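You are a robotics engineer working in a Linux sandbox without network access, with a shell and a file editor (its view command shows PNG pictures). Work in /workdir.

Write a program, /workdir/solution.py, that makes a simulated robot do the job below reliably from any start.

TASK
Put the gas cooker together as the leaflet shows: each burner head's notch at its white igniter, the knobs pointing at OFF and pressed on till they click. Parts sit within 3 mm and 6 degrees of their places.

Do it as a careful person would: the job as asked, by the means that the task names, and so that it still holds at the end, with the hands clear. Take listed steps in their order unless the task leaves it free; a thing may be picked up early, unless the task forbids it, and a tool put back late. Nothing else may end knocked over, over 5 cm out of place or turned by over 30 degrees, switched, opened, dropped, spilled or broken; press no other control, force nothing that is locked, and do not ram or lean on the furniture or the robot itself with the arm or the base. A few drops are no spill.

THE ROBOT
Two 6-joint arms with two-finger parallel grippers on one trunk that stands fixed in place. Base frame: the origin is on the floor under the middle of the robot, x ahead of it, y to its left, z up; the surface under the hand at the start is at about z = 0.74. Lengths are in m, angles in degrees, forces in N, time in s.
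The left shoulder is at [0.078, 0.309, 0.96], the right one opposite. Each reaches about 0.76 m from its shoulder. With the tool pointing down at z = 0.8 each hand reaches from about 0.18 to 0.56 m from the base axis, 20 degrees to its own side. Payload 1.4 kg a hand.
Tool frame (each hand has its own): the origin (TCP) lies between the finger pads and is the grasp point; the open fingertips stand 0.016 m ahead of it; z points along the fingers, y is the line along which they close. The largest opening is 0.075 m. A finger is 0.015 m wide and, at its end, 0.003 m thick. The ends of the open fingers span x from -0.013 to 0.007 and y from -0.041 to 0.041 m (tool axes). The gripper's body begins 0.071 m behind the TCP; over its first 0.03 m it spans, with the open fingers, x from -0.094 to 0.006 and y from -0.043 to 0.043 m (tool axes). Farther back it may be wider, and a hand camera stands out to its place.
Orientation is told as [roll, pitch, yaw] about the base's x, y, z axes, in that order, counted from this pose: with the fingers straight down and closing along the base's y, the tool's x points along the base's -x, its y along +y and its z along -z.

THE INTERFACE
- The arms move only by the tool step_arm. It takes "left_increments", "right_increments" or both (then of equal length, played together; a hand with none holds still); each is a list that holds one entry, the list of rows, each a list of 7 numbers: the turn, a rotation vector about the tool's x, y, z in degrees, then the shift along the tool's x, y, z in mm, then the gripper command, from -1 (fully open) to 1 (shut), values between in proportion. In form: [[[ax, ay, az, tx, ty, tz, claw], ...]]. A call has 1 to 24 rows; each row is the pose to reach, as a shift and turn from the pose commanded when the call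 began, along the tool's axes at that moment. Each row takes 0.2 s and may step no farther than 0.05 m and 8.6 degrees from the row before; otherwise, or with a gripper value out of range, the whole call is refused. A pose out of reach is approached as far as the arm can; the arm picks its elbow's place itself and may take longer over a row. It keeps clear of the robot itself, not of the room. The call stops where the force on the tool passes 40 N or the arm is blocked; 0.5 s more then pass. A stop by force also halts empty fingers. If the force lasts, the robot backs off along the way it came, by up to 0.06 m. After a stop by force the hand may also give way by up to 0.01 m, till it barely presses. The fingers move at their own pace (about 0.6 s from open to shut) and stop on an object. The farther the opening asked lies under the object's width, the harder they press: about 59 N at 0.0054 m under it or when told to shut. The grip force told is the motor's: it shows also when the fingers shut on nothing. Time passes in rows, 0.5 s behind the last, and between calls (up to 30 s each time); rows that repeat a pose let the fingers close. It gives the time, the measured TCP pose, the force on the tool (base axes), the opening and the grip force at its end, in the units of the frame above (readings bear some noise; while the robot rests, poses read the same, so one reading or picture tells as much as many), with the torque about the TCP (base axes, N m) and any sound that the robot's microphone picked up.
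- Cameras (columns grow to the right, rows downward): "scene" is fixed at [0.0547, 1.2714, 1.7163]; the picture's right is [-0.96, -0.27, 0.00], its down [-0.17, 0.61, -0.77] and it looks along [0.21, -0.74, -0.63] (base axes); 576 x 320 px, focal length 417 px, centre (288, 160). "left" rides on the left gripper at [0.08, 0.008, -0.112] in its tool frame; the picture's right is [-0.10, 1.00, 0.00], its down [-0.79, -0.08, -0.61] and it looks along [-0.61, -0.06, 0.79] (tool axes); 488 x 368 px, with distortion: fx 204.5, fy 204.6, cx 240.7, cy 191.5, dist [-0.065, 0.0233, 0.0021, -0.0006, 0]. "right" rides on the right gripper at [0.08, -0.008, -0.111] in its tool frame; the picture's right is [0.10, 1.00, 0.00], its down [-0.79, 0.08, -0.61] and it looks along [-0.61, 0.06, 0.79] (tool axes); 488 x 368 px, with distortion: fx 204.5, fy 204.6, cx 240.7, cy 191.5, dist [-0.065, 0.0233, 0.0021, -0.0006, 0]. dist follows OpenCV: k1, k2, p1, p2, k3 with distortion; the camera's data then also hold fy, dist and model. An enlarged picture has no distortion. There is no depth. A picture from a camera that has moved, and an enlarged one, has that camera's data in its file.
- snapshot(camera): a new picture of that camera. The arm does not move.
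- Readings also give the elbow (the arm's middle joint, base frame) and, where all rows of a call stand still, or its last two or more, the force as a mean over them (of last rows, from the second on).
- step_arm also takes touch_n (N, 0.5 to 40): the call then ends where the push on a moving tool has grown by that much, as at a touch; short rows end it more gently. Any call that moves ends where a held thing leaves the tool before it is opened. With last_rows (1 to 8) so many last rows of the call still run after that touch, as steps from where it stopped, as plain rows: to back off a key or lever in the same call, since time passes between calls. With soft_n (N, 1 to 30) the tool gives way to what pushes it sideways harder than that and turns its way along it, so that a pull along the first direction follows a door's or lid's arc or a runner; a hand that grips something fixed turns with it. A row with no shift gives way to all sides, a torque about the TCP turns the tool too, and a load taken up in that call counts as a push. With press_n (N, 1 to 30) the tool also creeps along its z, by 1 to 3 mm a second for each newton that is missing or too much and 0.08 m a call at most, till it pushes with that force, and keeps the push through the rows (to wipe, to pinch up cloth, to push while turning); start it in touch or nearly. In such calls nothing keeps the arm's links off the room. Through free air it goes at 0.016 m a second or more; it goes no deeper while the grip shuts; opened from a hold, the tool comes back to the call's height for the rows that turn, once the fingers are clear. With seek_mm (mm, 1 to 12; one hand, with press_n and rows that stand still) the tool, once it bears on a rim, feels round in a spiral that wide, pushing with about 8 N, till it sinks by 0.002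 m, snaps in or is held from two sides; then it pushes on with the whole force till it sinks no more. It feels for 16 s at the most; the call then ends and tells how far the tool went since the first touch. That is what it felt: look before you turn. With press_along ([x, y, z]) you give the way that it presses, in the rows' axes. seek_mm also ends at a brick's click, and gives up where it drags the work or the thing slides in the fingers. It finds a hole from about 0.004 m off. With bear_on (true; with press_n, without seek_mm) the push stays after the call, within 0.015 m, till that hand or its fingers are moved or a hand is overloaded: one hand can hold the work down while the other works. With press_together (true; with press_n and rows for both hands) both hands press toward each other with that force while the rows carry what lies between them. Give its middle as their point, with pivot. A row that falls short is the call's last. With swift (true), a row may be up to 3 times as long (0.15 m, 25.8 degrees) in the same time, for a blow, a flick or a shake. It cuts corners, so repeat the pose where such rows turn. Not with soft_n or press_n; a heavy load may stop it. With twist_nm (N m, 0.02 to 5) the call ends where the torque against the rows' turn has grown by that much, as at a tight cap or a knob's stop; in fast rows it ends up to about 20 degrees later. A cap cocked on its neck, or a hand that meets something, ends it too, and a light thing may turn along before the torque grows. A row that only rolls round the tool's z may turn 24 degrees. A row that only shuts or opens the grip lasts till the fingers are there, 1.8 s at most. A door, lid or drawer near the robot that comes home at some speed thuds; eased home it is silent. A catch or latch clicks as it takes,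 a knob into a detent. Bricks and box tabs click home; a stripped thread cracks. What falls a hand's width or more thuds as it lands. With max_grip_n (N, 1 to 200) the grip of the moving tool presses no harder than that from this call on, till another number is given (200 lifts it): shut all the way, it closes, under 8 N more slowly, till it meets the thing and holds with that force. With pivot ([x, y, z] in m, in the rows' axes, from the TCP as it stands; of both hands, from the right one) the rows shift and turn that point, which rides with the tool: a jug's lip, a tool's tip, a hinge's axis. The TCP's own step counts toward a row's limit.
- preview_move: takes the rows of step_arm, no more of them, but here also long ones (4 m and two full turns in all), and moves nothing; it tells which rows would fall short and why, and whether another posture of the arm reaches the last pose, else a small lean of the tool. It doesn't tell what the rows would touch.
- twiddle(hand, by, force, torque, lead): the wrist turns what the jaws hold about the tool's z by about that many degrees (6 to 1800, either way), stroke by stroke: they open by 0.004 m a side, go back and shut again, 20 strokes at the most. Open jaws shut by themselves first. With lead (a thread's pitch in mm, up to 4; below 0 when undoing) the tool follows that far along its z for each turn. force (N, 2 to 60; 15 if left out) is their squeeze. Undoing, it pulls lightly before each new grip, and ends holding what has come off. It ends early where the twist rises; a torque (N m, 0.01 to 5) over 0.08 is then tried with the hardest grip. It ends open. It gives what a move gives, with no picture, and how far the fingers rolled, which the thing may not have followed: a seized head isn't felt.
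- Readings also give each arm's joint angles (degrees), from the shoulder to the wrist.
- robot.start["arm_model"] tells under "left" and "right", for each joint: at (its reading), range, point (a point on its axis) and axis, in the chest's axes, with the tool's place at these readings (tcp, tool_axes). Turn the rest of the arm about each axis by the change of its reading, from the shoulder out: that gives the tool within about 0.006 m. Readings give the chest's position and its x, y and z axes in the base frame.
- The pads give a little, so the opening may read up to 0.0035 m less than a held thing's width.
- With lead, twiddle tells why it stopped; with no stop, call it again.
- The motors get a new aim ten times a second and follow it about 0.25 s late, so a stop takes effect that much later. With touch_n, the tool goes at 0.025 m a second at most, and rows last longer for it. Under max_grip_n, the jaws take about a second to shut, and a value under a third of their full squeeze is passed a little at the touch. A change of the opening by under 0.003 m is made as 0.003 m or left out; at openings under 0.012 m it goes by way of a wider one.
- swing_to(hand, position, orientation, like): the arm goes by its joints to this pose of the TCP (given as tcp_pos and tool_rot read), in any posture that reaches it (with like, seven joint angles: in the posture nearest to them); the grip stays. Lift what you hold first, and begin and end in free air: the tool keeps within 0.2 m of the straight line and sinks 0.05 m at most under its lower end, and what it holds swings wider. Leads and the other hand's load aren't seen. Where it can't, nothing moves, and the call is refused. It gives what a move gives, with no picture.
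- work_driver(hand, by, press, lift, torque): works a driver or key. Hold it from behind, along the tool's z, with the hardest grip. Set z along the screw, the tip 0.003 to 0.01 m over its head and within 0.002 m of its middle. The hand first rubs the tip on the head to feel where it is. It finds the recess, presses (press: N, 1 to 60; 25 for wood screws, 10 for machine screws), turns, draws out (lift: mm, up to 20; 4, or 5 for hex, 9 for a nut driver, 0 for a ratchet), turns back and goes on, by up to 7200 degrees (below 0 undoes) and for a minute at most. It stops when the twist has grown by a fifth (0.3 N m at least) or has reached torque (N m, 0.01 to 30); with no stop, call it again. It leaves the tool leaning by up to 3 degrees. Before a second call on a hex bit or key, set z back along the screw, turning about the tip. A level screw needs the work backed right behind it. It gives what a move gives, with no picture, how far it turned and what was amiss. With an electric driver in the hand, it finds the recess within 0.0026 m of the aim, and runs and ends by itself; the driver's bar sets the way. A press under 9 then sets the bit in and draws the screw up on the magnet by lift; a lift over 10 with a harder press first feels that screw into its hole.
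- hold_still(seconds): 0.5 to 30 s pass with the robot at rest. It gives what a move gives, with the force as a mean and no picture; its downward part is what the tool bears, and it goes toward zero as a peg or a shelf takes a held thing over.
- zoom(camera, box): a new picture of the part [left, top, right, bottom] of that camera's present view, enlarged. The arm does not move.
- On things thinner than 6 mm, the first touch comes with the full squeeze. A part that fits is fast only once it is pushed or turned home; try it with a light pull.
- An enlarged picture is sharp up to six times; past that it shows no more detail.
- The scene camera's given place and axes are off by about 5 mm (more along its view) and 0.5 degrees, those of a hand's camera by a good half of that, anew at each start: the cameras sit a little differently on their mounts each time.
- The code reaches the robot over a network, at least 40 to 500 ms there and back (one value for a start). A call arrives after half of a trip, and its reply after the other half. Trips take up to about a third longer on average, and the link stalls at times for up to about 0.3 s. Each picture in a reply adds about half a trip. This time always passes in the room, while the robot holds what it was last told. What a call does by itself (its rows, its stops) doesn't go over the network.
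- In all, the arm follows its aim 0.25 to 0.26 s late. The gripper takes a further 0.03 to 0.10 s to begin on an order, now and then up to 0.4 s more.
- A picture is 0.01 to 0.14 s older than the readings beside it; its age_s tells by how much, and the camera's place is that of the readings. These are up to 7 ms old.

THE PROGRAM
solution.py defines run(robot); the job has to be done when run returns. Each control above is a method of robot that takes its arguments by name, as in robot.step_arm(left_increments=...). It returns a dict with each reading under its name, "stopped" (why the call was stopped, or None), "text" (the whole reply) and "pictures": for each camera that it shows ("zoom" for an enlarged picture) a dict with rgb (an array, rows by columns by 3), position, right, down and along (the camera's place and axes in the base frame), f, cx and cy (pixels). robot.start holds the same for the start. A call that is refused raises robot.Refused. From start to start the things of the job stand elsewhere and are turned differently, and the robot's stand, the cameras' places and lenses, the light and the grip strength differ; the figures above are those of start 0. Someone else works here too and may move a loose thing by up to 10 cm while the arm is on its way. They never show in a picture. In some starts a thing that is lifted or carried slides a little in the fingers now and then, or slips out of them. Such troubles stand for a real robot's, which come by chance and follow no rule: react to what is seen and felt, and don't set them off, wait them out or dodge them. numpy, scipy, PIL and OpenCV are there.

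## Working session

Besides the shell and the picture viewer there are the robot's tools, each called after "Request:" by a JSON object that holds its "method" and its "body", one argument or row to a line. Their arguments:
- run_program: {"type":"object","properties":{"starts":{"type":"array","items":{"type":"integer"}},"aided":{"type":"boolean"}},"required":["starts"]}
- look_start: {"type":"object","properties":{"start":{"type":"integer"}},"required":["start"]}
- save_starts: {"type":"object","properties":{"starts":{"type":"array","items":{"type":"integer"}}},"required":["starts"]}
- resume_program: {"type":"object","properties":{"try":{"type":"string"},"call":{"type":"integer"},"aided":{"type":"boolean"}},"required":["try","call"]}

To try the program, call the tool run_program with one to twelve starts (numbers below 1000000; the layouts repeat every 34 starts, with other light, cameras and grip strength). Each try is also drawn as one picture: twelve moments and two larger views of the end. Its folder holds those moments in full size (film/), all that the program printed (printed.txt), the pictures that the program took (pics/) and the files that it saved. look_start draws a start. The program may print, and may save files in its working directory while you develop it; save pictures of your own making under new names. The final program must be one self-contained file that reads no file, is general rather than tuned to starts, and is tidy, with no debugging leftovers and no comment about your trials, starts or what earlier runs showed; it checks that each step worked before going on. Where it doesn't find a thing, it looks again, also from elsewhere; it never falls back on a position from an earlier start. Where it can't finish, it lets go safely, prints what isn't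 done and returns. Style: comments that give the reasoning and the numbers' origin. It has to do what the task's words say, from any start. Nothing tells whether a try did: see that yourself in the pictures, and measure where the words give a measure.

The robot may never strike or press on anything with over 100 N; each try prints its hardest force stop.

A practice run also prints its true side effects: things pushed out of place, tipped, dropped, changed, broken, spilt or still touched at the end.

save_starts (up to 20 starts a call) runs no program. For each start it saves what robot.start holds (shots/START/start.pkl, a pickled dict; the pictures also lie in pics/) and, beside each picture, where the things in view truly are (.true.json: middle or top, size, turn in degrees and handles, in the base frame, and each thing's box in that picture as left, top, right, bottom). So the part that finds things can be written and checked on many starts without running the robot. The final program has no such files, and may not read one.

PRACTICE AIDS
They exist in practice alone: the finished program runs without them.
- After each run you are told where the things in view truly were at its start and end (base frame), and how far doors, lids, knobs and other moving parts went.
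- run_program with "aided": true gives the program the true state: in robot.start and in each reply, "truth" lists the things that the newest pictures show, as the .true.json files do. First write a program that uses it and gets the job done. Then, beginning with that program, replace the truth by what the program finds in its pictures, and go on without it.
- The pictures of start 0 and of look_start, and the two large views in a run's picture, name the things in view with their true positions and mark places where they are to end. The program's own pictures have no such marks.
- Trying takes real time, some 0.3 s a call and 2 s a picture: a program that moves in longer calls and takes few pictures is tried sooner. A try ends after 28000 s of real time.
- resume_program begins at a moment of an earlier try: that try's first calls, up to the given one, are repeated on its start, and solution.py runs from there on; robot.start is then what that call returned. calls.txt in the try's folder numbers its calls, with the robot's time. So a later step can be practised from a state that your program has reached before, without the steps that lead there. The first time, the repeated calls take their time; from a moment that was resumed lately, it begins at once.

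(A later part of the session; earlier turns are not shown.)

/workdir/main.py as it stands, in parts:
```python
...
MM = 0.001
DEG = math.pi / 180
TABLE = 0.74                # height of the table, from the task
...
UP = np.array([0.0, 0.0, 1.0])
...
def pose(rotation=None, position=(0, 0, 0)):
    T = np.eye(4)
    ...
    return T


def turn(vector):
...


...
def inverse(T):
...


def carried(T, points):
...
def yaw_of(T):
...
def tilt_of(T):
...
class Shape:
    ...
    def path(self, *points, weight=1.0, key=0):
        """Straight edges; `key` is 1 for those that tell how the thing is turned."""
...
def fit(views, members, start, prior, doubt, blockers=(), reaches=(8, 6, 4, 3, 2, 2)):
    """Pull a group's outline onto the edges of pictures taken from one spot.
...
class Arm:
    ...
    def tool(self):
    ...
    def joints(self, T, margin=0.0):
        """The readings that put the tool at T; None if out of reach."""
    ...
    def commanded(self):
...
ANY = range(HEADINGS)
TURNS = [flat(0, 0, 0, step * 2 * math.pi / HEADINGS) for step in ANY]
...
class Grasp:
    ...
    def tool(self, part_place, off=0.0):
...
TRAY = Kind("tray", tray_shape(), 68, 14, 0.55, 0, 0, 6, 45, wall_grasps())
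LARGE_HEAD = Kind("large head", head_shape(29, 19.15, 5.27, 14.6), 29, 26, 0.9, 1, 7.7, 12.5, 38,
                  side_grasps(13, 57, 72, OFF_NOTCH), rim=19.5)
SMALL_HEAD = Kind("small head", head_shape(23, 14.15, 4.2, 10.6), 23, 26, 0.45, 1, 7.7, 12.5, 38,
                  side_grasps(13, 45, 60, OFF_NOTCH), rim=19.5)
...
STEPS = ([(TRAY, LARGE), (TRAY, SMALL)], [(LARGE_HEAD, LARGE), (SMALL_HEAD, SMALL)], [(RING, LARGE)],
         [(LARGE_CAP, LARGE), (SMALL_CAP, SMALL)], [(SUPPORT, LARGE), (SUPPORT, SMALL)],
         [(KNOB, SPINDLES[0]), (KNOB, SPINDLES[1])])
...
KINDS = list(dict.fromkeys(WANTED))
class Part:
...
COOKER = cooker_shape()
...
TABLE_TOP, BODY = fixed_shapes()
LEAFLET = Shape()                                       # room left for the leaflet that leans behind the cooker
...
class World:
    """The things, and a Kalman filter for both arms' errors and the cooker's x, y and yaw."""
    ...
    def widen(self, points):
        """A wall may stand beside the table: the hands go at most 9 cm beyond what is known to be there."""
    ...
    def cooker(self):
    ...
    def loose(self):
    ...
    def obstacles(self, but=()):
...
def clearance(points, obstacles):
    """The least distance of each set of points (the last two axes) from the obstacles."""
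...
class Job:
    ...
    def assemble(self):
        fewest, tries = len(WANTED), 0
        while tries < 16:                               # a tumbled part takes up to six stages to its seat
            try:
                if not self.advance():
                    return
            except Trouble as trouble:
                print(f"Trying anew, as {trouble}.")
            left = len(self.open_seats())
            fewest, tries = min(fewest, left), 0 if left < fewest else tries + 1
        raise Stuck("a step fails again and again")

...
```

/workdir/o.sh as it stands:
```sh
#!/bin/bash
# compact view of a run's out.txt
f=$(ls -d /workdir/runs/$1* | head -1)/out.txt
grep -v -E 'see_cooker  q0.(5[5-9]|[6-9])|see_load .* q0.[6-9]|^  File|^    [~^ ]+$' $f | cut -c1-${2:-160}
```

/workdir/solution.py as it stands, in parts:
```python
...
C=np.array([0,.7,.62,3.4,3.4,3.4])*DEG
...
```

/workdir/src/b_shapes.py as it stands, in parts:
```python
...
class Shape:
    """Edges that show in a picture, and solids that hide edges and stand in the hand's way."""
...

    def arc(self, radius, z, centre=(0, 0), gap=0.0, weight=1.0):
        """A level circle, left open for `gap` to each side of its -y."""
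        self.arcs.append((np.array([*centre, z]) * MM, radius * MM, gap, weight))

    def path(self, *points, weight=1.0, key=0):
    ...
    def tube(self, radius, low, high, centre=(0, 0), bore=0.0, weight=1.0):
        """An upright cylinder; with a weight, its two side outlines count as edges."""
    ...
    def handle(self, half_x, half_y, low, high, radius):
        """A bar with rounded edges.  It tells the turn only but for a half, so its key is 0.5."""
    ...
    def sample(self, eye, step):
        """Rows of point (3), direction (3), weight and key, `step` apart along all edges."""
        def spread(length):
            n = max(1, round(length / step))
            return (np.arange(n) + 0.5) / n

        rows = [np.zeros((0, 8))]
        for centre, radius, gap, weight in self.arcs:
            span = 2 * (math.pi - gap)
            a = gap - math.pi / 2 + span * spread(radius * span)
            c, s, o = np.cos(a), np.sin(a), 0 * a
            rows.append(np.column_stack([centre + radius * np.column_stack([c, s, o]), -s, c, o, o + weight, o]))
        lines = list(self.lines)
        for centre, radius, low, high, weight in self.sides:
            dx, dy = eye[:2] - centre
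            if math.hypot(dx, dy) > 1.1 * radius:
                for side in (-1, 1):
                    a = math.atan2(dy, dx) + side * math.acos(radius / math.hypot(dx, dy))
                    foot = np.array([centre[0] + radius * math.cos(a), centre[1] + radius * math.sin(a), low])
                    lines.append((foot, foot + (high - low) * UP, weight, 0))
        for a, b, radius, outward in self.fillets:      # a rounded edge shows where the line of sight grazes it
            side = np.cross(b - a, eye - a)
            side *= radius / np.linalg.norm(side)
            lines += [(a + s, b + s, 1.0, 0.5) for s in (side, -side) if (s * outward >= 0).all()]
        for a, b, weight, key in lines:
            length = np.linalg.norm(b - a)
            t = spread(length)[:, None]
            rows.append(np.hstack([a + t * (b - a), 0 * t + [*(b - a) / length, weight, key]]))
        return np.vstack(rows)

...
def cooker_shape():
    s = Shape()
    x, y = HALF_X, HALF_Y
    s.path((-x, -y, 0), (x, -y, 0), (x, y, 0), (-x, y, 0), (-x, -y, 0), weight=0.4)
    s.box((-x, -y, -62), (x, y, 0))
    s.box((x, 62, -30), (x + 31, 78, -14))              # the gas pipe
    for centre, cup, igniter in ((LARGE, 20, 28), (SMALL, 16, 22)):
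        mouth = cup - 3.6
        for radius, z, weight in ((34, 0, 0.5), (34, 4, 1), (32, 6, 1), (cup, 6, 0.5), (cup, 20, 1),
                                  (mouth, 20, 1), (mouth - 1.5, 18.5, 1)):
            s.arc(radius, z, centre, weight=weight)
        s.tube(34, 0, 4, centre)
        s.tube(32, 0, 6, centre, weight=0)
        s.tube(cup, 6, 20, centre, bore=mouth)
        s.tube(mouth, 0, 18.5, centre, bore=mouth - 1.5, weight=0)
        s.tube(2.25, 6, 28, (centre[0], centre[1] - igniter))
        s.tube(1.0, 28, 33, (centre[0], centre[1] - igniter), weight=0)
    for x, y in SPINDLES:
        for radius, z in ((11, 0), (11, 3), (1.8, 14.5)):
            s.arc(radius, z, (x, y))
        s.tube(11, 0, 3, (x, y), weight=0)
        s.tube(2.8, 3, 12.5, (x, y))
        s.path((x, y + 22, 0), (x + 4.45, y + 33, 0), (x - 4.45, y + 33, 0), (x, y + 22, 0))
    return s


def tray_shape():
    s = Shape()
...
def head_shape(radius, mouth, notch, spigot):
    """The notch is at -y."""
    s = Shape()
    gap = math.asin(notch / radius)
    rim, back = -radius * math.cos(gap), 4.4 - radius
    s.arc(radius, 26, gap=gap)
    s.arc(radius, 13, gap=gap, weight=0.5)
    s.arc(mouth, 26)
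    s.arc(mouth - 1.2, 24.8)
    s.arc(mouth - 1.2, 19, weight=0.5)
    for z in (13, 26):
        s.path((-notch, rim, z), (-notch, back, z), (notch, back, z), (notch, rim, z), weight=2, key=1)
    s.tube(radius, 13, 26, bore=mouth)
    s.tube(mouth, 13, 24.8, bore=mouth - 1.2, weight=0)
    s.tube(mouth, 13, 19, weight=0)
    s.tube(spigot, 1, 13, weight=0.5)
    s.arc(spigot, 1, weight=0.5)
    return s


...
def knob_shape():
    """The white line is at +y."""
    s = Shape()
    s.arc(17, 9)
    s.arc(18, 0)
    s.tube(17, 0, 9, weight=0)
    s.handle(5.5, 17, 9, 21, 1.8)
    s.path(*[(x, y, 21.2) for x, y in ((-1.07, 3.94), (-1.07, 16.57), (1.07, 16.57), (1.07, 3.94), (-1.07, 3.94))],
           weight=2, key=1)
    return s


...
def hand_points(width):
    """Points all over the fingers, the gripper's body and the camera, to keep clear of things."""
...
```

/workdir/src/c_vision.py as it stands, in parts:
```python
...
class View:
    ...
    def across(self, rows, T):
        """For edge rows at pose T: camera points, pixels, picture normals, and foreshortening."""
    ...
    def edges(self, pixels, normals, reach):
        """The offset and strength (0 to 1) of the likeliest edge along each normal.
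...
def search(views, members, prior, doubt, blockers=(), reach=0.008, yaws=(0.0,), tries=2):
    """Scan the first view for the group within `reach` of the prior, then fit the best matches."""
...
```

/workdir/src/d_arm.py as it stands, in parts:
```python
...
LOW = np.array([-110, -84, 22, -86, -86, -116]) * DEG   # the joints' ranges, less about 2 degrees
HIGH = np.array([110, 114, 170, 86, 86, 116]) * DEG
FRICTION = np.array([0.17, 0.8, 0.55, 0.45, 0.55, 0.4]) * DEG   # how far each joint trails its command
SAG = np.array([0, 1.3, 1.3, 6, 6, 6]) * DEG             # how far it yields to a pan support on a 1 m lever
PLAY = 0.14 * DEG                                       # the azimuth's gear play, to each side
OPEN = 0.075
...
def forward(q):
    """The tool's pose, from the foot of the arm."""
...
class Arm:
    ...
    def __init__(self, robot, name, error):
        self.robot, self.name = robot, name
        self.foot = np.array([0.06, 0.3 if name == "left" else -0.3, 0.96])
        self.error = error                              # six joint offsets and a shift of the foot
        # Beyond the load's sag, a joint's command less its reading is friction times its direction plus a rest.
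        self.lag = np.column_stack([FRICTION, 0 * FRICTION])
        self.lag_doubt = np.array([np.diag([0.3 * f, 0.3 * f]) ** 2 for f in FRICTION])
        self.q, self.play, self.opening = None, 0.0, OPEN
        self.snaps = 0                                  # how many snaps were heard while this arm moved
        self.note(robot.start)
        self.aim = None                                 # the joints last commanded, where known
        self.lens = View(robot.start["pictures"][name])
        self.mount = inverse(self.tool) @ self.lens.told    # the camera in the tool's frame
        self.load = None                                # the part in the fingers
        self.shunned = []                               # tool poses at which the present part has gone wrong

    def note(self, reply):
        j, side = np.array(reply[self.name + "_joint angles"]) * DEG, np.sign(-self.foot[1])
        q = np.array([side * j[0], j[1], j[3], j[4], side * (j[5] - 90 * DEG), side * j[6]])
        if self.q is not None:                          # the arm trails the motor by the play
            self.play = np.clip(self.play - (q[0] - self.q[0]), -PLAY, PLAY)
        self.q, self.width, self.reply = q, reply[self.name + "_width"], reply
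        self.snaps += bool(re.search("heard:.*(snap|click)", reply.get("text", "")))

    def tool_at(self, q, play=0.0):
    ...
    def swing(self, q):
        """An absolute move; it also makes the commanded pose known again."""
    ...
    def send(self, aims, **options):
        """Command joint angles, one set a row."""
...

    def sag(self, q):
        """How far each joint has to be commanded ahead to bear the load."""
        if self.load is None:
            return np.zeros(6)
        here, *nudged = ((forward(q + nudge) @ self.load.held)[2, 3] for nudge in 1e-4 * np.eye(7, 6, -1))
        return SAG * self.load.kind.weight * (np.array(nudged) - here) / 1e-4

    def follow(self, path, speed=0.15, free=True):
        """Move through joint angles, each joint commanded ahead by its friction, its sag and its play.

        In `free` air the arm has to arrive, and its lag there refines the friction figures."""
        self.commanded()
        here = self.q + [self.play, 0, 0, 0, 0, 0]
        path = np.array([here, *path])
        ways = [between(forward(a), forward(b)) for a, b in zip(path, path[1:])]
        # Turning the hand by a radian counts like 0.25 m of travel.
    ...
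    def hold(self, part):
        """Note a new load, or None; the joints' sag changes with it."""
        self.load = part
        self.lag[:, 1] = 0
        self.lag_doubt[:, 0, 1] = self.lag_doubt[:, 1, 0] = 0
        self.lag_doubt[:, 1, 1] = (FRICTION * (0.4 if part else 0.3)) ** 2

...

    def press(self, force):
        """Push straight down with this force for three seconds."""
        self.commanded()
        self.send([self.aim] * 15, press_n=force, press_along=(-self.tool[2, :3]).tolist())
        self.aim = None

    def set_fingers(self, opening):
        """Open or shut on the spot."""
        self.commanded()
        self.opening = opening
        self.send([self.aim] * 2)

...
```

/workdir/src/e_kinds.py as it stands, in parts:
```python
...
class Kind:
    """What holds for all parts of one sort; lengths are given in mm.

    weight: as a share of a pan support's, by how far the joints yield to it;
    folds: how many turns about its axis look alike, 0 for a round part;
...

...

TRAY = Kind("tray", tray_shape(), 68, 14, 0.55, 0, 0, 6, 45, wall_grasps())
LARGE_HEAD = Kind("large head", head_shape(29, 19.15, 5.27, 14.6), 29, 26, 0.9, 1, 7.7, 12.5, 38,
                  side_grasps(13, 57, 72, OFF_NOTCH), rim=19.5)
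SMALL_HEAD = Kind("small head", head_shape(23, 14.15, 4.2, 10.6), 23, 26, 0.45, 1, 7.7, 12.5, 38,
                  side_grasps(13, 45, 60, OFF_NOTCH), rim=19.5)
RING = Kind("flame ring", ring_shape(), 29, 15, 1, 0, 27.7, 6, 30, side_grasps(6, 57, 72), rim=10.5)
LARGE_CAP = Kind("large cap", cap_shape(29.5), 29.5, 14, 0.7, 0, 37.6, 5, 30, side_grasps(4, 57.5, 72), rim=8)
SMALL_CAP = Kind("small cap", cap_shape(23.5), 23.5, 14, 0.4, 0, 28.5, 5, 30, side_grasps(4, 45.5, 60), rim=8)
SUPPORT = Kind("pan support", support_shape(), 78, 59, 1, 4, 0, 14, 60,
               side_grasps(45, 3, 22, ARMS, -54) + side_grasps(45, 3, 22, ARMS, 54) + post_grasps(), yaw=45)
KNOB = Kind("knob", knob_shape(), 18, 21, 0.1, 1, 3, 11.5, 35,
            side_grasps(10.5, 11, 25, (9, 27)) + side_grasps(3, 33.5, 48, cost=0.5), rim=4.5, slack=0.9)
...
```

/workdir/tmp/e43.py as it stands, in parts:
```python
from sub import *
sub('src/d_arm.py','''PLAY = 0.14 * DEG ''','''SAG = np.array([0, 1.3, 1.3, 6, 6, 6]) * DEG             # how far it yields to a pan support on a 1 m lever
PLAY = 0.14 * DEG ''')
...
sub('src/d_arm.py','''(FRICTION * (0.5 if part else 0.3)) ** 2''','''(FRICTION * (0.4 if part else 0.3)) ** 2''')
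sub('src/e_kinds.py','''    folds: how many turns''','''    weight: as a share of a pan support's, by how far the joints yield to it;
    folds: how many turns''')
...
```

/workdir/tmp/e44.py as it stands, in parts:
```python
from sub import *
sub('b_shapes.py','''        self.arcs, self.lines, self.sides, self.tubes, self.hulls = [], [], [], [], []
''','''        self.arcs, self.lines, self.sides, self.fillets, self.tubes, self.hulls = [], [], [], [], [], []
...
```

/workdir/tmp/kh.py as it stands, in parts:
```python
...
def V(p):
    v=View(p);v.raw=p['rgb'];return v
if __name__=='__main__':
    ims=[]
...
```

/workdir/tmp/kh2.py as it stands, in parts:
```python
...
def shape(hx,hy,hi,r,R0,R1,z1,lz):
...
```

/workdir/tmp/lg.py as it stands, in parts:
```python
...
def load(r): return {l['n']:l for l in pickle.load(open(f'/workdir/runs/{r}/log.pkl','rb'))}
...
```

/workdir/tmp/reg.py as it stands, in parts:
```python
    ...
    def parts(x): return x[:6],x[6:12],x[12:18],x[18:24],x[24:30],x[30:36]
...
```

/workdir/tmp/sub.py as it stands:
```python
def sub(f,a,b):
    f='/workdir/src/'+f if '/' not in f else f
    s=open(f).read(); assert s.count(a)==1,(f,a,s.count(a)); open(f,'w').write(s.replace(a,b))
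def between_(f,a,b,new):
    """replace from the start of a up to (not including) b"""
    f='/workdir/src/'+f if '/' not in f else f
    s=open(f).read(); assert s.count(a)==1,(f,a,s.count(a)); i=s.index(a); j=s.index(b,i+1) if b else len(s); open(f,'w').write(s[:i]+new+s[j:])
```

```bash
cd /workdir; cat > tmp/bias.py <<'E'
import sys,pickle,glob
sys.path[:0]=['/workdir','/workdir/tmp']
from main import *
np.set_printoptions(precision=2,suppress=True,linewidth=200)
K={k.name:k for k in KINDS};B={}
for d in sorted(glob.glob('runs/023_*')+glob.glob('runs/021_*')):
    L=pickle.load(open(d+'/log.pkl','rb'))
    for i,l in enumerate(L):
        if l['who']=='see_load' and l['quality']>.6:
            c=[]
            for m in L[i+1:i+4]:
                if m['who']!='see_cooker': break
                c.append(m)
            if not c: continue
            k=K[l['kind']];C=c[-1]['place'];T=inverse(C)@l['place']
            seat=min((np.array([x*MM,y*MM,k.seated]) for st in STEPS for kk,(x,y) in st if kk is k),key=lambda s:np.linalg.norm(s-T[:3,3]))
            e=(T[:3,3]-seat)/MM
            if e[2]<3.5 and np.hypot(*e[:2])<4 and (L[i+1+len(c):]+[l])[0]['who']!='see_load':
                s=C[:3,:3].T@l['place'][:3,3];dist=np.linalg.norm(s);s/=dist;a=np.r_[s[:2],0];a/=np.linalg.norm(a)
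                B.setdefault(k.name,[]).append([e@a,e@np.cross(UP,a),e[2],math.asin(-s[2])/DEG,dist/MM])
    del L
for k,v in B.items():
    v=np.array(v);print('%-12s'%k,len(v),'ahead/side/up mean',v[:,:3].mean(0),'sd',v[:,:3].std(0),'elev',v[:,3].mean().round(),'dist',v[:,4].mean().round())
    lo=v[:,3]<np.median(v[:,3]);print('       low elev',v[lo].mean(0),' high',v[~lo].mean(0))
E
python tmp/bias.py
```

```text
knob         3 ahead/side/up mean [1.7  1.12 1.63] sd [0.13 0.51 0.31] elev 19.0 dist 148.0
       low elev [  1.89   0.44   2.05  12.69 147.78]  high [  1.61   1.47   1.42  22.04 147.78]
tray         1 ahead/side/up mean [ 0.11 -0.45  1.77] sd [0. 0. 0.] elev 29.0 dist 194.0
       low elev [nan nan nan nan nan]  high [  0.11  -0.45   1.77  28.99 194.34]/workdir/tmp/bias.py:24: RuntimeWarning: Mean of empty slice.
  lo=v[:,3]<np.median(v[:,3]);print('       low elev',v[lo].mean(0),' high',v[~lo].mean(0))
numpy/_core/_methods.py:136: RuntimeWarning: invalid value encountered in divide
  ret = um.true_divide(
```

```bash
cd /workdir; python - <<'E'
s=open('tmp/bias.py').read()
s=s.replace("if m['who']!='see_cooker': break","if m['who']!='see_cooker' or not np.allclose(m['arms'][0]['q'],l['arms'][0]['q']) or not np.allclose(m['arms'][1]['q'],l['arms'][1]['q']): break")
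s=s.replace(" and (L[i+1+len(c):]+[l])[0]['who']!='see_load'","")
s=s.replace("glob.glob('runs/023_*')+glob.glob('runs/021_*')","glob.glob('runs/023_*')")
open('tmp/bias.py','w').write(s)
E
python tmp/bias.py
```

```text
tray         27 ahead/side/up mean [ 0.7  -0.08  1.34] sd [1.12 0.43 1.2 ] elev 31.0 dist 193.0
       low elev [  0.71  -0.07   1.28  29.87 192.69]  high [  0.7   -0.1    1.39  32.59 192.97]
small head   10 ahead/side/up mean [0.11 0.19 0.61] sd [0.48 0.12 0.87] elev 44.0 dist 156.0
       low elev [  0.33   0.25   0.35  28.65 153.61]  high [ -0.11   0.14   0.87  58.44 159.22]
large head   11 ahead/side/up mean [0.1  0.21 0.64] sd [0.49 0.36 0.87] elev 49.0 dist 158.0
       low elev [  0.5    0.2    0.31  33.44 154.99]  high [ -0.24   0.21   0.93  62.16 160.49]
flame ring   12 ahead/side/up mean [0.51 0.07 1.09] sd [0.61 0.36 0.76] elev 36.0 dist 152.0
       low elev [  0.7    0.04   1.37  26.27 151.15]  high [  0.31   0.11   0.81  46.29 151.97]
small cap    11 ahead/side/up mean [ 0.79 -0.2   1.38] sd [0.86 0.42 0.76] elev 37.0 dist 150.0
       low elev [  0.86  -0.07   2.    26.17 150.23]  high [  0.74  -0.31   0.87  45.87 150.69]
large cap    13 ahead/side/up mean [ 0.49 -0.08  1.37] sd [0.73 0.27 1.33] elev 37.0 dist 150.0
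       low elev [  0.91  -0.01   1.81  30.42 149.7 ]  high [  0.13  -0.13   1.    42.41 150.97]
knob         42 ahead/side/up mean [1.29 0.82 1.6 ] sd [0.65 1.01 0.94] elev 29.0 dist 150.0
       low elev [  1.29   1.19   2.27  17.45 148.76]  high [  1.29   0.45   0.94  41.33 151.91]
pan support  3 ahead/side/up mean [ 0.58 -0.45  0.58] sd [0.2  0.3  0.35] elev 41.0 dist 220.0
       low elev [  0.79  -0.23   0.89  36.67 217.83]  high [  0.48  -0.55   0.42  43.87 220.49]
```

```bash
cd /workdir; cat > tmp/e45.py <<'E'
from sub import *
between_('b_shapes.py','''    s.arc(17, 9)
''','''    return s


# A finger''','''    s.arc(16.88, 8.94)
    s.arc(17.87, 0)
    s.tube(16.88, 0, 8.94, weight=0)
    s.handle(5.65, 16.5, 8.94, 20.7, 2.35)
    s.path(*[(x, y, 21.05) for x, y in ((-1.06, 3.9), (-1.06, 16.45), (1.06, 16.45), (1.06, 3.9), (-1.06, 3.9))],
           weight=2, key=1)
''')
sub('d_arm.py','''SAG = np.array([0, 1.3, 1.3, 6, 6, 6]) * DEG             # how far it yields to a pan support on a 1 m lever
''','''YIELD = np.array([0, 0.7, 0.62, 3.4, 3.4, 3.4]) * DEG   # how far it gives way per N m, from its force readings
''')
sub('d_arm.py','''        self.snaps = 0                                  # how many snaps were heard while this arm moved
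''','''        self.latched = False                            # whether a snap was heard, and no pop since
''')
sub('d_arm.py','''        self.snaps += bool(re.search("heard:.*(snap|click)", reply.get("text", "")))
''','''        for sound in re.findall("snap|click|pop", "".join(re.findall("heard:.*", reply.get("text", "")))):
            self.latched = sound != "pop"
''')
between_('d_arm.py','''    def sag(self, q):''','''    def follow(''','''    def sag(self, q, push=0.0):
        """How far each joint has to be commanded ahead to bear the load, or to push it down (N)."""
        if self.load is None:
            return np.zeros(6)
        here, *nudged = ((forward(q + nudge) @ self.load.held)[2, 3] for nudge in 1e-4 * np.eye(7, 6, -1))
        return YIELD * (self.load.kind.weight - push) * (np.array(nudged) - here) / 1e-4

''')
sub('d_arm.py','''        self.load = part
''','''        self.load, self.latched = part, self.latched and part is None
''')
between_('d_arm.py','''    def press(self, force):''','''    def set_fingers(''','''    def press(self, force):
        """Push the load straight down with this force, and ease off.

        Each joint is commanded ahead by just what it will yield, so the hand neither leans nor slides."""
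        q = self.q
        try:
            self.send([np.clip(q + self.sag(q, force * k / 6), LOW, HIGH) for k in np.r_[1:7, 6, 6:-1:-1]])
        except Trouble:                                 # the robot may take so long a lead for a blocked arm
            self.swing(q)

''')
sub('e_kinds.py',"    weight: as a share of a pan support's, by how far the joints yield to it;","    weight: in N, by how far the joints yield to it;")
for a,b in (('68, 14, 0.55,','68, 14, 1.0,'),('29, 26, 0.9,','29, 26, 1.7,'),('23, 26, 0.45,','23, 26, 0.85,'),('29, 15, 1,','29, 15, 1.8,'),('29.5, 14, 0.7,','29.5, 14, 1.3,'),('23.5, 14, 0.4,','23.5, 14, 0.75,'),('78, 59, 1,','78, 59, 1.85,'),('18, 21, 0.1, 1, 3, 11.5,','18, 21, 0.2, 1, 3.5, 11,')):
    sub('e_kinds.py',a,b)
E
PYTHONPATH=$PYTHONPATH:tmp python tmp/e45.py && ./build.sh
cat > tmp/under.py <<'E'
import sys,pickle
sys.path[:0]=['/workdir','/workdir/tmp']
from kh import *
def hough(v,T,rs,zs):
    out=[]
    for r in rs:
        for z in zs:
            s=Shape();s.arc(r,z);rows=s.sample(np.zeros(3),.0008);_,px,nm,_=v.across(rows,T);o,st=v.edges(px,nm,2)
            out.append(((np.minimum(2*st,1)*np.exp(-.5*(o/.6)**2)).mean(),r,z))
    out.sort(reverse=True);res=[]
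    for o in out:
        if all(abs(o[1]-p[1])>.8 or abs(o[2]-p[2])>1.5 for p in res): res.append(o)
        if len(res)>7: break
    return [tuple(round(float(x),2) for x in o) for o in res]
if __name__=='__main__':
    L={l['n']:l for l in pickle.load(open('runs/023_start29/log.pkl','rb'))}
    for n in (270,322):
        l=L[n];v=V(l['pics'][0]);s=Shape();s.arcs=LARGE_HEAD.shape.arcs[:2];s.lines=LARGE_HEAD.shape.lines;s.tube(29,13,26)
        eye=l['arms'][1]['eye'];W=eye@l['place'];print(W[:3,3],tilt_of(W)/DEG)
        T=inverse(eye)@pose(turn(np.cross(W[:3,2],-UP))@W[:3,:3],W[:3,3])
        seen=fit([v],[(s,np.eye(4))],T,T,[.005]*3+[.7*DEG]*2+[.2]);W=eye@seen.place;print(seen.quality,seen.keyed,W[:3,3],tilt_of(W)/DEG)
        print(hough(v,seen.place,np.arange(10,30,.2),np.arange(-3,16,.4)))
E
python tmp/under.py
```

```text
[ 0.4728445  -0.03896814  0.7627852 ] 179.3992662654848
0.6132665391593631 0.7890739046218632 [ 0.4728848  -0.0384509   0.76257243] 179.6915995633528
[(0.6, 28.2, 11.8), (0.5, 12.8, -0.2), (0.44, 29.2, 13.4), (0.41, 14.2, 1.4), (0.38, 13.8, -1.0), (0.38, 15.6, 3.4), (0.32, 15.0, 11.4), (0.29, 17.8, 6.6)]
[ 0.4726524  -0.03822453  0.7621241 ] 179.19235250129867
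0.6186092245006638 0.7820473810844316 [ 0.47246533 -0.0379052   0.76242857] 179.7319386256704
[(0.64, 28.2, 11.8), (0.57, 12.8, -0.2), (0.45, 29.0, 13.4), (0.41, 14.2, 1.8), (0.4, 15.4, 3.4), (0.39, 13.8, -1.4), (0.33, 15.0, 11.4), (0.31, 17.6, 6.6)]
```

```bash
cd /workdir; cat > tmp/e46.py <<'E'
from sub import *
sub('b_shapes.py','''    def arc(self, radius, z, centre=(0, 0), gap=0.0, weight=1.0):
        """A level circle, left open for `gap` to each side of its -y."""
        self.arcs.append((np.array([*centre, z]) * MM, radius * MM, gap, weight))
''','''    def arc(self, radius, z, centre=(0, 0), gap=0.0, weight=1.0, under=False):
        """A level circle, left open for `gap` to each side of its -y; one `under` a thing shows only from below."""
        self.arcs.append((np.array([*centre, z]) * MM, radius * MM, gap, weight, under))
''')
sub('b_shapes.py','''        for centre, radius, gap, weight in self.arcs:
''','''        for centre, radius, gap, weight, under in self.arcs:
            if under and eye[2] > centre[2]:
                continue
''')
sub('b_shapes.py','''    s.tube(spigot, 1, 13, weight=0.5)
    s.arc(spigot, 1, weight=0.5)
''','''    s.tube(spigot, 1.6, 13, weight=0.5)
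    s.arc(spigot, 1.6, weight=0.5)
    s.arc(spigot - 1.6, 0, weight=2, under=True)
    s.arc(radius - 0.9, 12, gap=gap, under=True)
''')
sub('e_kinds.py','5.27, 14.6)','5.27, 14.4)');sub('e_kinds.py','4.2, 10.6)','4.2, 10.4)')
E
PYTHONPATH=$PYTHONPATH:tmp python tmp/e46.py && ./build.sh
cat > tmp/thaw.py <<'E'
import sys,pickle,glob
sys.path[:0]=['/workdir','/workdir/tmp']
import main
from main import *
np.set_printoptions(precision=2,suppress=True,linewidth=200)
K={k.name:k for k in KINDS}
class R:
    start=pickle.load(open(glob.glob('/workdir/shots/*/start.pkl')[0],'rb'))
    class Refused(Exception): pass
def thaw(f):
    w=World(R);w.state[:]=f['state'];w.covariance=f['cov'].copy();w.sides=list(f['sides']);w.widen([(0,0,0)]);w.ground=f['ground'];w.cooker_known=True
    for name,place,seat,held,home in f['parts']:
        p=Part(K[name],place);p.seat,p.held,p.home=seat,held,home;w.parts.append(p)
    for a,g in zip(w.arms,f['arms']): a.q,a.play,a.mount,a.width,a.opening=g['q'],g['play'],g['mount'],g['width'],g['opening']
    return w
E
cat > tmp/np.py <<'E'
from thaw import *
P=pickle.load(open('runs/023_start23/plans.pkl','rb'))[-1];w=thaw(P['world']);part=w.parts[P['part']];print(part.place[:3,3],w.cooker[:3,3],yaw_of(w.cooker)/DEG,w.state[:6]/DEG)
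for p in w.loose(): print(p.kind.name,p.place[:2,3])
names={id(BODY):'body',id(COOKER):'cooker',id(LEAFLET):'leaf',id(w.walls):'wall',**{id(k.shape):k.name for k in KINDS}}
for arm in w.arms:
    res=[]
    for v,g in enumerate(part.kind.grasps):
        for k in ANY:
            pl=part.place@TURNS[k];way=g.tool(pl),g.tool(pl,.03)
            if all(arm.joints(T,2*DEG) is not None for T in way):
                pts=np.array([carried(T,hand_points(g.opening)) for T in way]);pts[...,2]=np.maximum(pts[...,2],TABLE+.012)
                gs=[(clearance(pts,[o]).min(),names[id(o[0])]) for o in w.obstacles([part])];res.append((min(gs)[0]/MM,min(gs)[1],v,k))
    res.sort(reverse=True);print(arm.name,[(round(a,1),*b) for a,*b in res[:8]])
E
python tmp/np.py
```

```text
[0.23 0.27 0.74] [0.43 0.14 0.8 ] -84.80537833198026 [-0.04  0.36  1.16 -1.23 -1.71  0.01]
knob [0.25 0.15]
small cap [0.24 0.03]
large cap [0.23 0.27]
knob [0.18 0.19]
pan support [ 0.48 -0.37]
pan support [0.59 0.52]
left [(np.float64(2.2), 'cooker', 4, 9), (np.float64(1.7), 'cooker', 1, 27), (np.float64(1.4), 'cooker', 0, 9), (np.float64(1.1), 'cooker', 2, 27), (np.float64(1.0), 'cooker', 3, 28), (np.float64(0.7), 'cooker', 0, 27), (np.float64(0.7), 'cooker', 3, 9), (np.float64(0.2), 'cooker', 2, 28)]
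right [(np.float64(-0.6), 'cooker', 5, 9), (np.float64(-1.2), 'cooker', 6, 9), (np.float64(-2.6), 'body', 5, 8), (np.float64(-2.8), 'cooker', 7, 9), (np.float64(-3.4), 'cooker', 5, 10), (np.float64(-4.3), 'body', 6, 8), (np.float64(-5.3), 'body', 7, 8), (np.float64(-7.5), 'cooker', 6, 10)]
```

```bash
cd /workdir; c() { ./o.sh $1 150 | sed -n "$2" | grep -v -E 'see_cooker  q0.[5-9]|see_part .* q0.[7-9]|see_seated .* q0.[7-9]' | sed -E 's/ +/ /g; s/\["(left|right) joints.*//; s/Trying anew, as/\nTRY/' | paste -sd' ' | sed -E 's/ (([a-z]+ )?(knob|tray|head|ring|cap|support) (left|right|NO))/\n\1/g; s/miss //g'; }; echo == 14; c 023_start14 '/^looked/,/^knob/p' | cut -c1-1100
```

```text
== 14
looked t=97
tray left cost 0.3 lean 42 span 4 swing 0 from [0.451, 0.61, 0.74] tilt 0 t=97  at [-1.2 -0.3 0.4|-0.1 -0.4 0.1]  held [-0.8 0.4 -0.9|0.9 2.1 0.4] width 4.4  [-3.7 1.1 48.4|-0.1 -0.0 0.6]  [-0.8 0.7 12.5|-0.2 0.0 0.1]  [0.0 1.4 4.6|0.3 -0.4 0.3]  [1.0 0.6 4.1|0.2 -0.4 -0.1]  [1.0 0.6 4.1|0.2 -0.4 -0.1]  [-0.5 -0.8 6.2|-0.3 0.6 0.0]  [0.2 -1.0 7.2|-0.2 0.1 -0.3]  [-0.2 -0.5 2.7|0.1 -0.3 0.1]  [-0.3 -0.5 0.4|0.1 0.0 0.0]  SEATED tray [-0.6 -0.6 0.0|-0.1 -0.1 0.0]
tray right cost 0.4 lean 42 span 4 swing 0 from [0.421, -0.279, 0.74] tilt 0 t=144  at [0.8 2.5 -1.3|-1.0 0.1 -0.2]  release tray [0.423, -0.28, 0.74] tilt 0 lean 43  TRY the fingers missed the tray.
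tray right cost 0.4 lean 42 span 4 swing 0 from [0.423, -0.28, 0.74] tilt 0 t=170  at [0.9 1.0 -0.8|-0.2 0.1 -0.3]  held [0.1 0.9 -1.8|-0.6 0.8 -0.1] width 3.6  [-0.5 -1.0 46.6|-0.2 0.4 -0.5]  [0.4 -0.3 12.0|-0.0 0.2 -0.3]  [0.4 -0.0 -0.1|-0.0 0.1 -0.1]  SEATED tray [0.2 -0.0 0.0|0.2 -0.1 0.0]
large head left cost 1.1 lean 34 span 57 swing 0 from [0.427, -0.066, 0.74] tilt 0 t=209  at [-0.6 1.7 0.4|-0.1 0.2 -0.1]  held [0.1 -0.4 0.3|0.1 -0.8 -0.1] width 57.2  [-1.4 2.9 53.7|1.3 -0.2 0.0]  [-1.3 4.3 30.6|1.4 0.2 -0.1]  [-0.5 3.2 24.0|1.1 -0.1 0.0]  [-0.4 -0.0 20.5|0.1 0.0 0.0]  [-0.1 1.4 9.5|0.4 -0.0 0.0]  [-0.1 0.8 0.4|0.3 0.0 0.1]  SEATED large head [0.1 1.1 0.0|-0.1 -0.0 0.1]
small head left cost 3.9 lean 12 span 45 swing 0 from [0.526, 0.457, 0.74] tilt 0 via [0.46 0.43] t=256  at [2.4 1.9 1.3|-0.4 0.4 -0.1]  held [1.9 -1.4 2.5|-0.9 -0.9 0.3] width 44.6  release small head [0.459, 0.429, 0.74] tilt 0 lean 11
small head left cost 1.7 lean 48 span 45 swing 0 from [0.46, 0.43, 0.74] tilt 0 t=285  at [1.9 2.0 0.0|-0.2 0.1 -0.1]  157_see_load small head q0.48 k0.49 [0.9 4.3 1.1|-0.3 -3.1 112.3]  held [3.3 3.9 2.5|-0.4 -3.2 112.1] width 44.8  TRY out of reach.  158_see_load small head q0.50 k0.39 [-0.0 0.1 0.0|0.1 0.0 -0.1]  release small head [0.423, 0.469, 0.739] tilt 1 lean 46
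small head left cost 3.8 lean 0 span 45 swing 0 from [0.42, 0.47, 0.74] tilt 0 via [0.4 0.53] t=312  NOT THERE
small head left cost 1.6 lean 48 span 45 swing 0 from [0.419, 0.466, 0.74] tilt 0 t=316  at [0.7 0.8 0.4|-0.1 0.4 0.0]  held [-1.4 -1.9 0.8|0.5 0.3 0.1] width 44.4  [-0.1 1.7 43.5|0.1 0.1 -0.6]  [-0.2 1.4 21.7|0.6 -0.0 0.1]  [-0.1 -0.6 16.3|-0.2 0.1 -0.1]  [0.9 2.2 11.6|0.5 -0.2 -0.2]  [0.8 2.0 10.9|0.4 -0.2 0.1]  [0.8 2.0 10.9|0.4 -0.2 0.1]  [0.2 1.1 15.8|-0.2 0.3 0.0]  [1.8 3.8 13.3|0.8 -0.3 -0.2]  [2.0 5.1 12.2|1.1 -0.5 -0.0]  [2.0 5.1 12.2|1.1 -0.5 -0.2]  [-0.4 0.5 13.0|-0.5 0.2 0.2]  [0.1 0.8 9.5|0.0 0.0 0.2]  lag [ 0.01 1.93 0.62 -2.82 0.62 0.56] q [-23.7 58.7 58.3 16.5 0.4 -3.6]   [0.3 1.0 9.4|0.1 -0.0 0.2]  [0.3 1.0 9.4|0.1 0.0 0.3]  [-0.2 -0.7 8.2|-0.2 0.2 -0.2]  [-0.3 -1.0 9.3|-0.2 0.2 -0.2]  [-0.9 -0.8 9.8|-0.2 0.2 0.2]  [0.9 1.8 11.6|0.6 -0.2 -0.1]  [0.8 3.0 12.0|0.9 -0.3 0.0]  [0.7 2.9 11.9|0.8 -0.3 0.1]  [-0.5 0.1 14.9|-0.2 0.2 0.3]  [2.5 4.1 13.7|0.6 -0.5 -0.1]  [1.4 4.7 13.0|0.9 -0.2 -0.1]  [1.4 4.7 12.9|0.9 -0.2 -0.1]  [2.2 5.8 21.0|0.6 -0.3 0.4]  [2.8 5.6 21.2|0.6 -0.2 -0.2]  [1.1 2.2 15.2|-0.1 0.0 0.1]  [3.0 5.6 12.2|1.0 -0.5 -0.2]  [2.8 5.8 12.2|1.0 -0.4 -0.3]  [2
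flame ring left cost 2.0 lean 42 span 57 swing 0 from [0.361, 0.025, 0.74] tilt 0 t=424  at [-0.4 -0.7 0.0|-0.0 -0.1 0.1]  held [-0.5 0.5 -0.8|-0.1 0.4 0.1] width 56.8  [-3.7 -2.7 33.9|-0.2 -0.1 -0.3]  [-4.9 -0.4 6.8|0.5 0.4 -0.2]  [-2.0 -0.9 8.2|-0.1 0.2 -0.2]  [-2.3 0.7 7.4|0.4 0.3 -0.3]  [-1.3 -0.6 8.4|-0.1 0.2 0.0]  [0.2 -1.3 3.5|-0.5 -0.4 -0.0]  [0.7 -0.6 0.6|0.2 -0.0 0.1]  SEATED flame ring [1.4 -1.2 0.0|0.2 0.1 -0.1]
large cap left cost 2.0 lean 42 span 58 swing 0 from [0.419, 0.314, 0.74] tilt 0 t=467  at [1.3 -0.7 0.4|0.2 0.1 0.0]  held [-0.5 0.2 1.8|0.4 -0.7 0.1] width 57.6  [-0.1 -0.2 28.7|-0.3 0.4 0.1]  [-0.4 -0.2 13.4|0.1 -0.2 -0.2]  [-0.0 -0.5 3.9|-0.1 -0.5 0.0]  [-0.2 -0.2 3.7|0.1 -0.5 -0.2]  [-0.1 -0.2 3.6|0.1 -0.5 -0.2]  [0.8 -0.3 6.9|0.1 0.3 -0.2]  [1.7 -0.4 4.7|-0.1 -0.8 -0.0]  [-0.6 -0.1 2.0|0.1 0.5 0.0]  SEATED large cap [0.9 -0.3 0.0|-0.0 0.1 0.0]
small cap left cost 2.4 lean 48 span 46 swing 0 from [0.438, 0.068, 0.74] tilt 0 t=511  329_see_part small cap q0.69 k0.00 [-0.9 -0.5 -0.0|-0.2 0.2 -2.2]  at [-0.4 -0.3 -1.6|0.1 0.2 -0.1]  held [-0.8 0.8 0.0|-1.1 -1.3 0.0] width 45.6  [-1.7 -1.2 32.0|0.3 0.2 -0.2]  [0.2 -1.1 11.7|0.4 -0.6 -0.1]  [-0.4 -1.5 6.0|-0.4 -0.2 -0.1]  [0.8 -2.3 5.8|-0.5 -0.3 0.1]  [1.0 -2.3 5.8|-0.5 -0.3 0.2]  [-2.0 1.1 4.6|0.3 0.6 -0.1]  [1.0 -0.3 8.9|-0.1 -0.1 0.7]  [-0.8 0.4 2.0|-0.1 -0.4 -0.6]  SEATED small cap [2.1 -1.5 0.0|-0.1 -0.4 0.0]  TRY the small cap is not on its seat.
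small cap left cost 1.7 lean 48 span 46 swing 0 from [0.653, 0.037, 0.831] tilt 0 ASIDE t=553  359_see_part small cap q0.67 k0.00 [-0.2 -0.1 -0.2|-0.2 -0.2 0.0]  at [4.4 -2.5 0.2|0.3 0.9 -0.1]  held [0.3 0.4 3.5|1.2 -4.8 0.2] width 45.2  release small cap [0.426, 0.25, 0.741] tilt 1 lean 47
small cap left cost 2.5 lean 48 span 46 swing 0 from [0.42, 0.25, 0.74] tilt 0 t=577  363_see_part small cap q0.68 k0.00 [-1.4 1.7 0.5|-1.0 -0.5 5.8]  at [-1.2 0.7 0.1|-0.1 -0.3 -0.1]  held [-1.0 2.6 -2.1|-0.4 -0.5 -0.2] width 45.2  [-0.6 3.2 28.9|0.4 0.2 0.2]  [3.0 -0.4 12.4|0.2 -0.4 0.3]  [1.4 -1.9 10.2|-0.2 -0.2 -0.2]  [0.4 0.1 5.5|-0.3 -0.2 -0.2]  [-0.9 2.4 6.9|0.4 0.4 0.3]  [0.2 -0.5 1.4|-0.3 -0.4 0.6]  SEATED small cap [0.6 -1.5 0.0|-0.1 -0.1 0.1]
pan support left cost 2.1 lean 48 span 3 swing 0 from [0.687, 0.608, 0.74] tilt 0 t=615  386_see_part pan support q0.68 k0.65 [-0.8 -1.1 2.2|0.7 0.2 -0.8]  387_see_part pan support q0.64 k0.63 [-0.9 1.2 2.0|0.7 0.2 0.2]  at [-0.5 0.1 -1.2|-0.0 0.2 0.1]  lag [ 0.1 -3.1 0.47 -2.08 0.41 0.09] q [33.5 68.1 46.7 24.9 24.8 21.5]   held [1.1 0.3 -0.0|0.4 -0.0 -0.2] width 3.6  [0.3 4.2 70.4|0.8 -0.4 0.5]  lag [-0.05 -0.2 0.58 -2.36 0.87 -0.09] q [ 7.3 45.2 71.6 31.3 38.6 40.8]   392_see_load pan support q0.59 k0.70 [-0.0 -0.0 0.0|-0.0 -0.0 0.0]  [-0.4 -0.7 22.4|-0.0 0.0 -0.1]  395_see_load pan support q0.54 k0.70 [0.1 -0.4 0.0|-0.3 -0.1 -0.1]  [-1.4 0.5 9.3|-0.1 0.1 0.4]  398_see_load pan support q0.55 k0.71 [-0.0 -0.2 -0.1|-0.2 0.1 -0.0]  [-0.8 -0.5 0.8|0.2 -0.1 0.1]  403_see_seated pan support q0.59 k0.57 [-0.6 -0.5 0.3|-0.0 -0.1 0.0]  SEATED pan support [0.0 -0.5 0.0|-0.0 -0.1 0.0]
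pan support right cost 1.5 lean 42 span 3 swing 0 from [0.632, -0.287, 0.74] tilt 0 t=657  405_see_part pan support q0.66 k0.64 [-1.5 -0.4 -1.1|0.1 -0.1 -0.3]  at [-2.5 -0.8 -0.2|0.1 -0.3 0.3]  lag [ 0.1 -2.41 -0.73 -0.53 -0.35 0. ] q [ -6.4 40.8 96.1 7.8 -20.4 -25.4]   held [-0.9 -0.1 -0.3|-0.2 -0.2 0.3] width 3.6  [1.8 1.7 72.8|-0.8 -0.5 -0.1]  [-0.8 0.9 22.7|0.1 -0.1 -0.1]  lag [-0.15 0.43 -0.22 -2.37 -0.26 -0.31] q [ 26.2 57.3 49.2 32.3 -11.6 -13.7]   [2.5 -0.9 21.5|-0.3 -0.8 0.1]  [2.6 -0.9 20.2|-0.3 -0.8 -0.0]  [2.4 -0.9 19.9|-0.3 -0.8 -0.0]  [-1.7 1.8 18.6|0.3 0.4 0.1]  [-0.9 -0.7 17.1|-0.1 0.1 -0.1]  [1.0 0.7 13.5|0.1 -0.4 -0.3]  [0.9 0.8 13.2|-0.2 -0.4 0.3]  [1.0 0.7 13.0|-0.2 -0.4 0.3]  [-1.4 0.6 20.3|-0.1 0.4 0.5]  [0.8 -1.2 21.8|-0.1 -0.0 0.1]  lag [ 0.21 0.1 0.13 -2.56 0.21 0.34] q [ 26.4 57.9 48.8 32.3 -11.5 -13.3]   [2.3 -1.3 17.7|-0.1 -0.6 -0.4]  [2.5 -0.8 17.1|-0.2 -0.5 -0.1]  [2.4 -0.7 16.9|-0.2 -0.5 -0.1]  lag [-0.28 -2.41 -0.73 -0.83 -0.38 -0.04] q [ 26.1 57.8 48.8 33.5 -12. -13.9]   [-1.5 1.2 14.1|0.0 0.2 -0.2]  [-2.2 0.1 18.4|0.0 0.4 -0.1]  lag [-0.06 -1.21 0.62
pan support right cost 3.1 lean 60 span 3 swing 0 from [0.631, -0.287, 0.74] tilt 0 t=811  531_see_part pan support q0.67 k0.68 [0.7 -1.9 -1.0|-0.3 0.2 -0.4]  532_see_part pan support q0.65 k0.69 [-0.6 1.4 -2.1|-0.3 0.4 0.1]  at [1.4 -0.5 -0.6|0.0 0.1 0.1]  held [1.1 -0.5 1.3|-0.3 0.2 -0.1] width 3.8  lag [ 0.23 0.18 0.23 -3.72 -0.26 0.12] q [ 23.7 38.2 85.7 -1.4 -17.1 -10.9]   [-3.1 -2.6 61.2|-0.0 1.0 0.1]  lag [ 0.01 0.21 0.35 -4.05 -0.51 0.16] q [ 23.9 42.1 89.9 -9.9 -16.6 -10.5]   537_see_load pan support q0.58 k0.70 [-0.0 0.0 0.0|-0.0 -0.0 -0.0]  [-5.6 -3.7 17.4|0.1 0.8 -1.2]  lag [ 0.11 0.17 -1.06 -2.98 -0.82 -0.15] q [ 24.1 42.9 89.9 -11. -17.4 -11.2]   540_see_load pan support q0.57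 k0.69 [0.1 0.0 0.0|0.0 -0.0 -0.0]  [-0.9 0.0 13.8|-0.1 0.2 0.0]  543_see_load pan support q0.59 k0.69 [0.1 -0.0 0.0|-0.0 -0.0 -0.0]  [-1.3 1.2 13.5|0.2 0.4 0.0]  546_see_load pan support q0.59 k0.69 [-0.1 0.0 0.0|0.0 0.0 0.0]  [-1.6 1.2 13.7|0.2 0.5 0.0]  lag [-0.15 0.45 -0.17 -2.35 -0.23 -0.13] q [ 23.7 43.4 90.2 -13.1 -17.6 -10.9]   549_see_load pan support q0.58 k0.71 [-0.1 0.1 -0.1|0.1 0.1 0.0
knob left cost 0.3 lean 12 span 11 swing 0 from [0.434, 0.159, 0.74] tilt 0 t=894
```

```bash
cd /workdir; cat > c.sh <<'E'
#!/bin/bash
# one line a stage; $2: grep pattern
./o.sh $1 170 | sed -n '/^looked/,$p' | grep -v -E 'see_cooker  q0.[45-9]|see_part .* q0.[7-9]|see_seated .* q0.[7-9]|may_go True' | sed -E 's/ +/ /g; s/\["(left|right) joints[^]]*\]"?,?\]?//; s/Trying anew, as/TRY/; s/; the commanded.*//; s/a move ended early: //; s/ swing 0//; s/ tilt 0 / /' | paste -sd' ' | sed -E 's/ (((large|small|pan|flame) )?(knob|tray|head|ring|cap|support) (left|right|NO) )/\n\1/g; s/ (INSPECT|tile|Stopped)/\n\1/g; s/miss //g; s/  +/ /g' | grep -E "${2:-.}" | cut -c1-${3:-900}
E
chmod +x c.sh; for s in 7 13 25; do echo == $s; ./c.sh 023_start$s 'TRY' | grep -v ^knob; done
```

```text
== 7
tray left cost 0.3 lean 42 span 4 from [0.354, 0.707, 0.74] t=98 at [0.1 1.6 -0.4|-0.2 0.2 -0.0] held [-1.4 0.3 -1.8|-1.0 0.4 -0.1] width 4.4 !! 123.6 stopped in row 6 (left hand): the held thing left the tool TRY stopped in row 6 (left hand): the held thing left the tool release tray [0.375, 0.697, 0.877] lean 43 
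tray right cost 0.4 lean 42 span 4 from [0.424, -0.225, 0.74] t=201 at [-0.6 -1.7 -0.8|0.0 -0.1 -0.1] held [-0.4 0.8 -1.3|-0.1 0.6 0.0] width 4.1 [5.5 -8.5 46.7|-0.4 0.4 0.3] [-2.3 -6.2 18.0|-1.3 -0.9 -0.9] [-0.6 -3.9 7.8|-0.6 0.2 -0.3] [1.3 -2.9 11.0|-0.5 -0.3 -0.0] [0.2 -1.5 9.7|-0.2 -0.0 0.1] [0.0 -0.5 1.8|-0.1 -0.0 0.2] SEATED tray [3.0 -0.4 0.3|0.5 0.9 0.0] TRY the tray is not on its seat.
pan support left cost 1.5 lean 42 span 3 from [0.652, 0.6, 0.74] t=480 361_see_part pan support q0.68 k0.65 [-2.3 0.4 -0.0|-0.1 0.2 -0.0] at [-4.0 -2.0 -1.3|0.3 -0.6 -0.2] lag [ 0.1 -2.66 -0.32 -1.45 -0.3 0.12] q [ 20.4 64.6 50.5 32.6 -22.6 -27.7] held [-0.5 -2.4 -2.7|-0.8 0.7 -0.2] width 3.5 !! 498.2 stopped in row 4 (left hand): the held thing left the tool TRY stopped in row 4 (left hand): the held thing left the tool release pan support [0.652, 0.599, 0.817] tilt 3 lean 41 
== 13
pan support left cost 7.0 lean 55 span 3 swing -37 from [0.765, 0.571, 0.74] t=378 229_see_part pan support q0.66 k0.65 [-1.0 -0.7 1.9|0.3 -0.1 0.2] at [-0.4 0.9 0.2|-0.1 0.2 0.0] lag [-0.1 -2.65 -0.77 -1.4 0.09 -0.02] q [19.3 73.5 42.2 12.6 5. -0.2] held [-1.1 12.1 0.8|0.7 0.1 0.8] width 3.6 231_see_load pan support q0.32 k0.46 [1.1 -5.2 -4.6|-2.1 -0.1 -0.8] TRY the pan support is not seen in the fingers. 232_see_load pan support q0.34 k0.57 [1.3 -4.5 -11.5|0.0 -0.5 -0.8] release pan support [0.445, 0.596, 0.745] tilt 2 lean 56
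== 25
pan support left cost 1.7 lean 42 span 3 from [0.699, 0.592, 0.74] t=320 243_see_part pan support q0.69 k0.73 [-0.3 6.4 3.7|0.5 -0.4 0.4] 244_see_part pan support q0.63 k0.62 [-2.6 -0.4 2.9|0.6 -0.2 -0.0] at [0.4 0.0 0.3|0.1 0.3 -0.1] held [2.2 0.4 2.1|0.4 -0.9 -0.0] width 3.5 246_see_load pan support q0.58 k0.62 [-0.5 -0.3 0.2|-0.2 0.1 -0.1] [-2.8 0.2 59.7|-0.1 0.2 0.6] [2.6 0.0 19.7|0.1 0.2 -0.1] [-3.9 -0.2 18.4|0.3 -0.4 0.4] [-3.5 2.6 18.8|0.3 0.2 0.5] [-1.1 0.5 17.0|-0.0 0.2 0.2] 265_see_load pan support q0.51 k0.64 [0.5 0.1 -0.0|-0.1 -0.3 0.0] [0.9 1.7 7.6|-0.2 0.1 -0.1] 268_see_load pan support q0.50 k0.62 [-0.3 0.0 -0.3|0.1 0.4 0.0] [1.6 1.9 0.4|0.3 0.3 0.3] 274_see_seated pan support q0.55 k0.54 [1.6 1.7 0.7|-0.1 0.0 0.4] SEATED pan support [2.7 1.7 0.0|-0.1 0.0 0.4] TRY the pan support is not on its seat.
```

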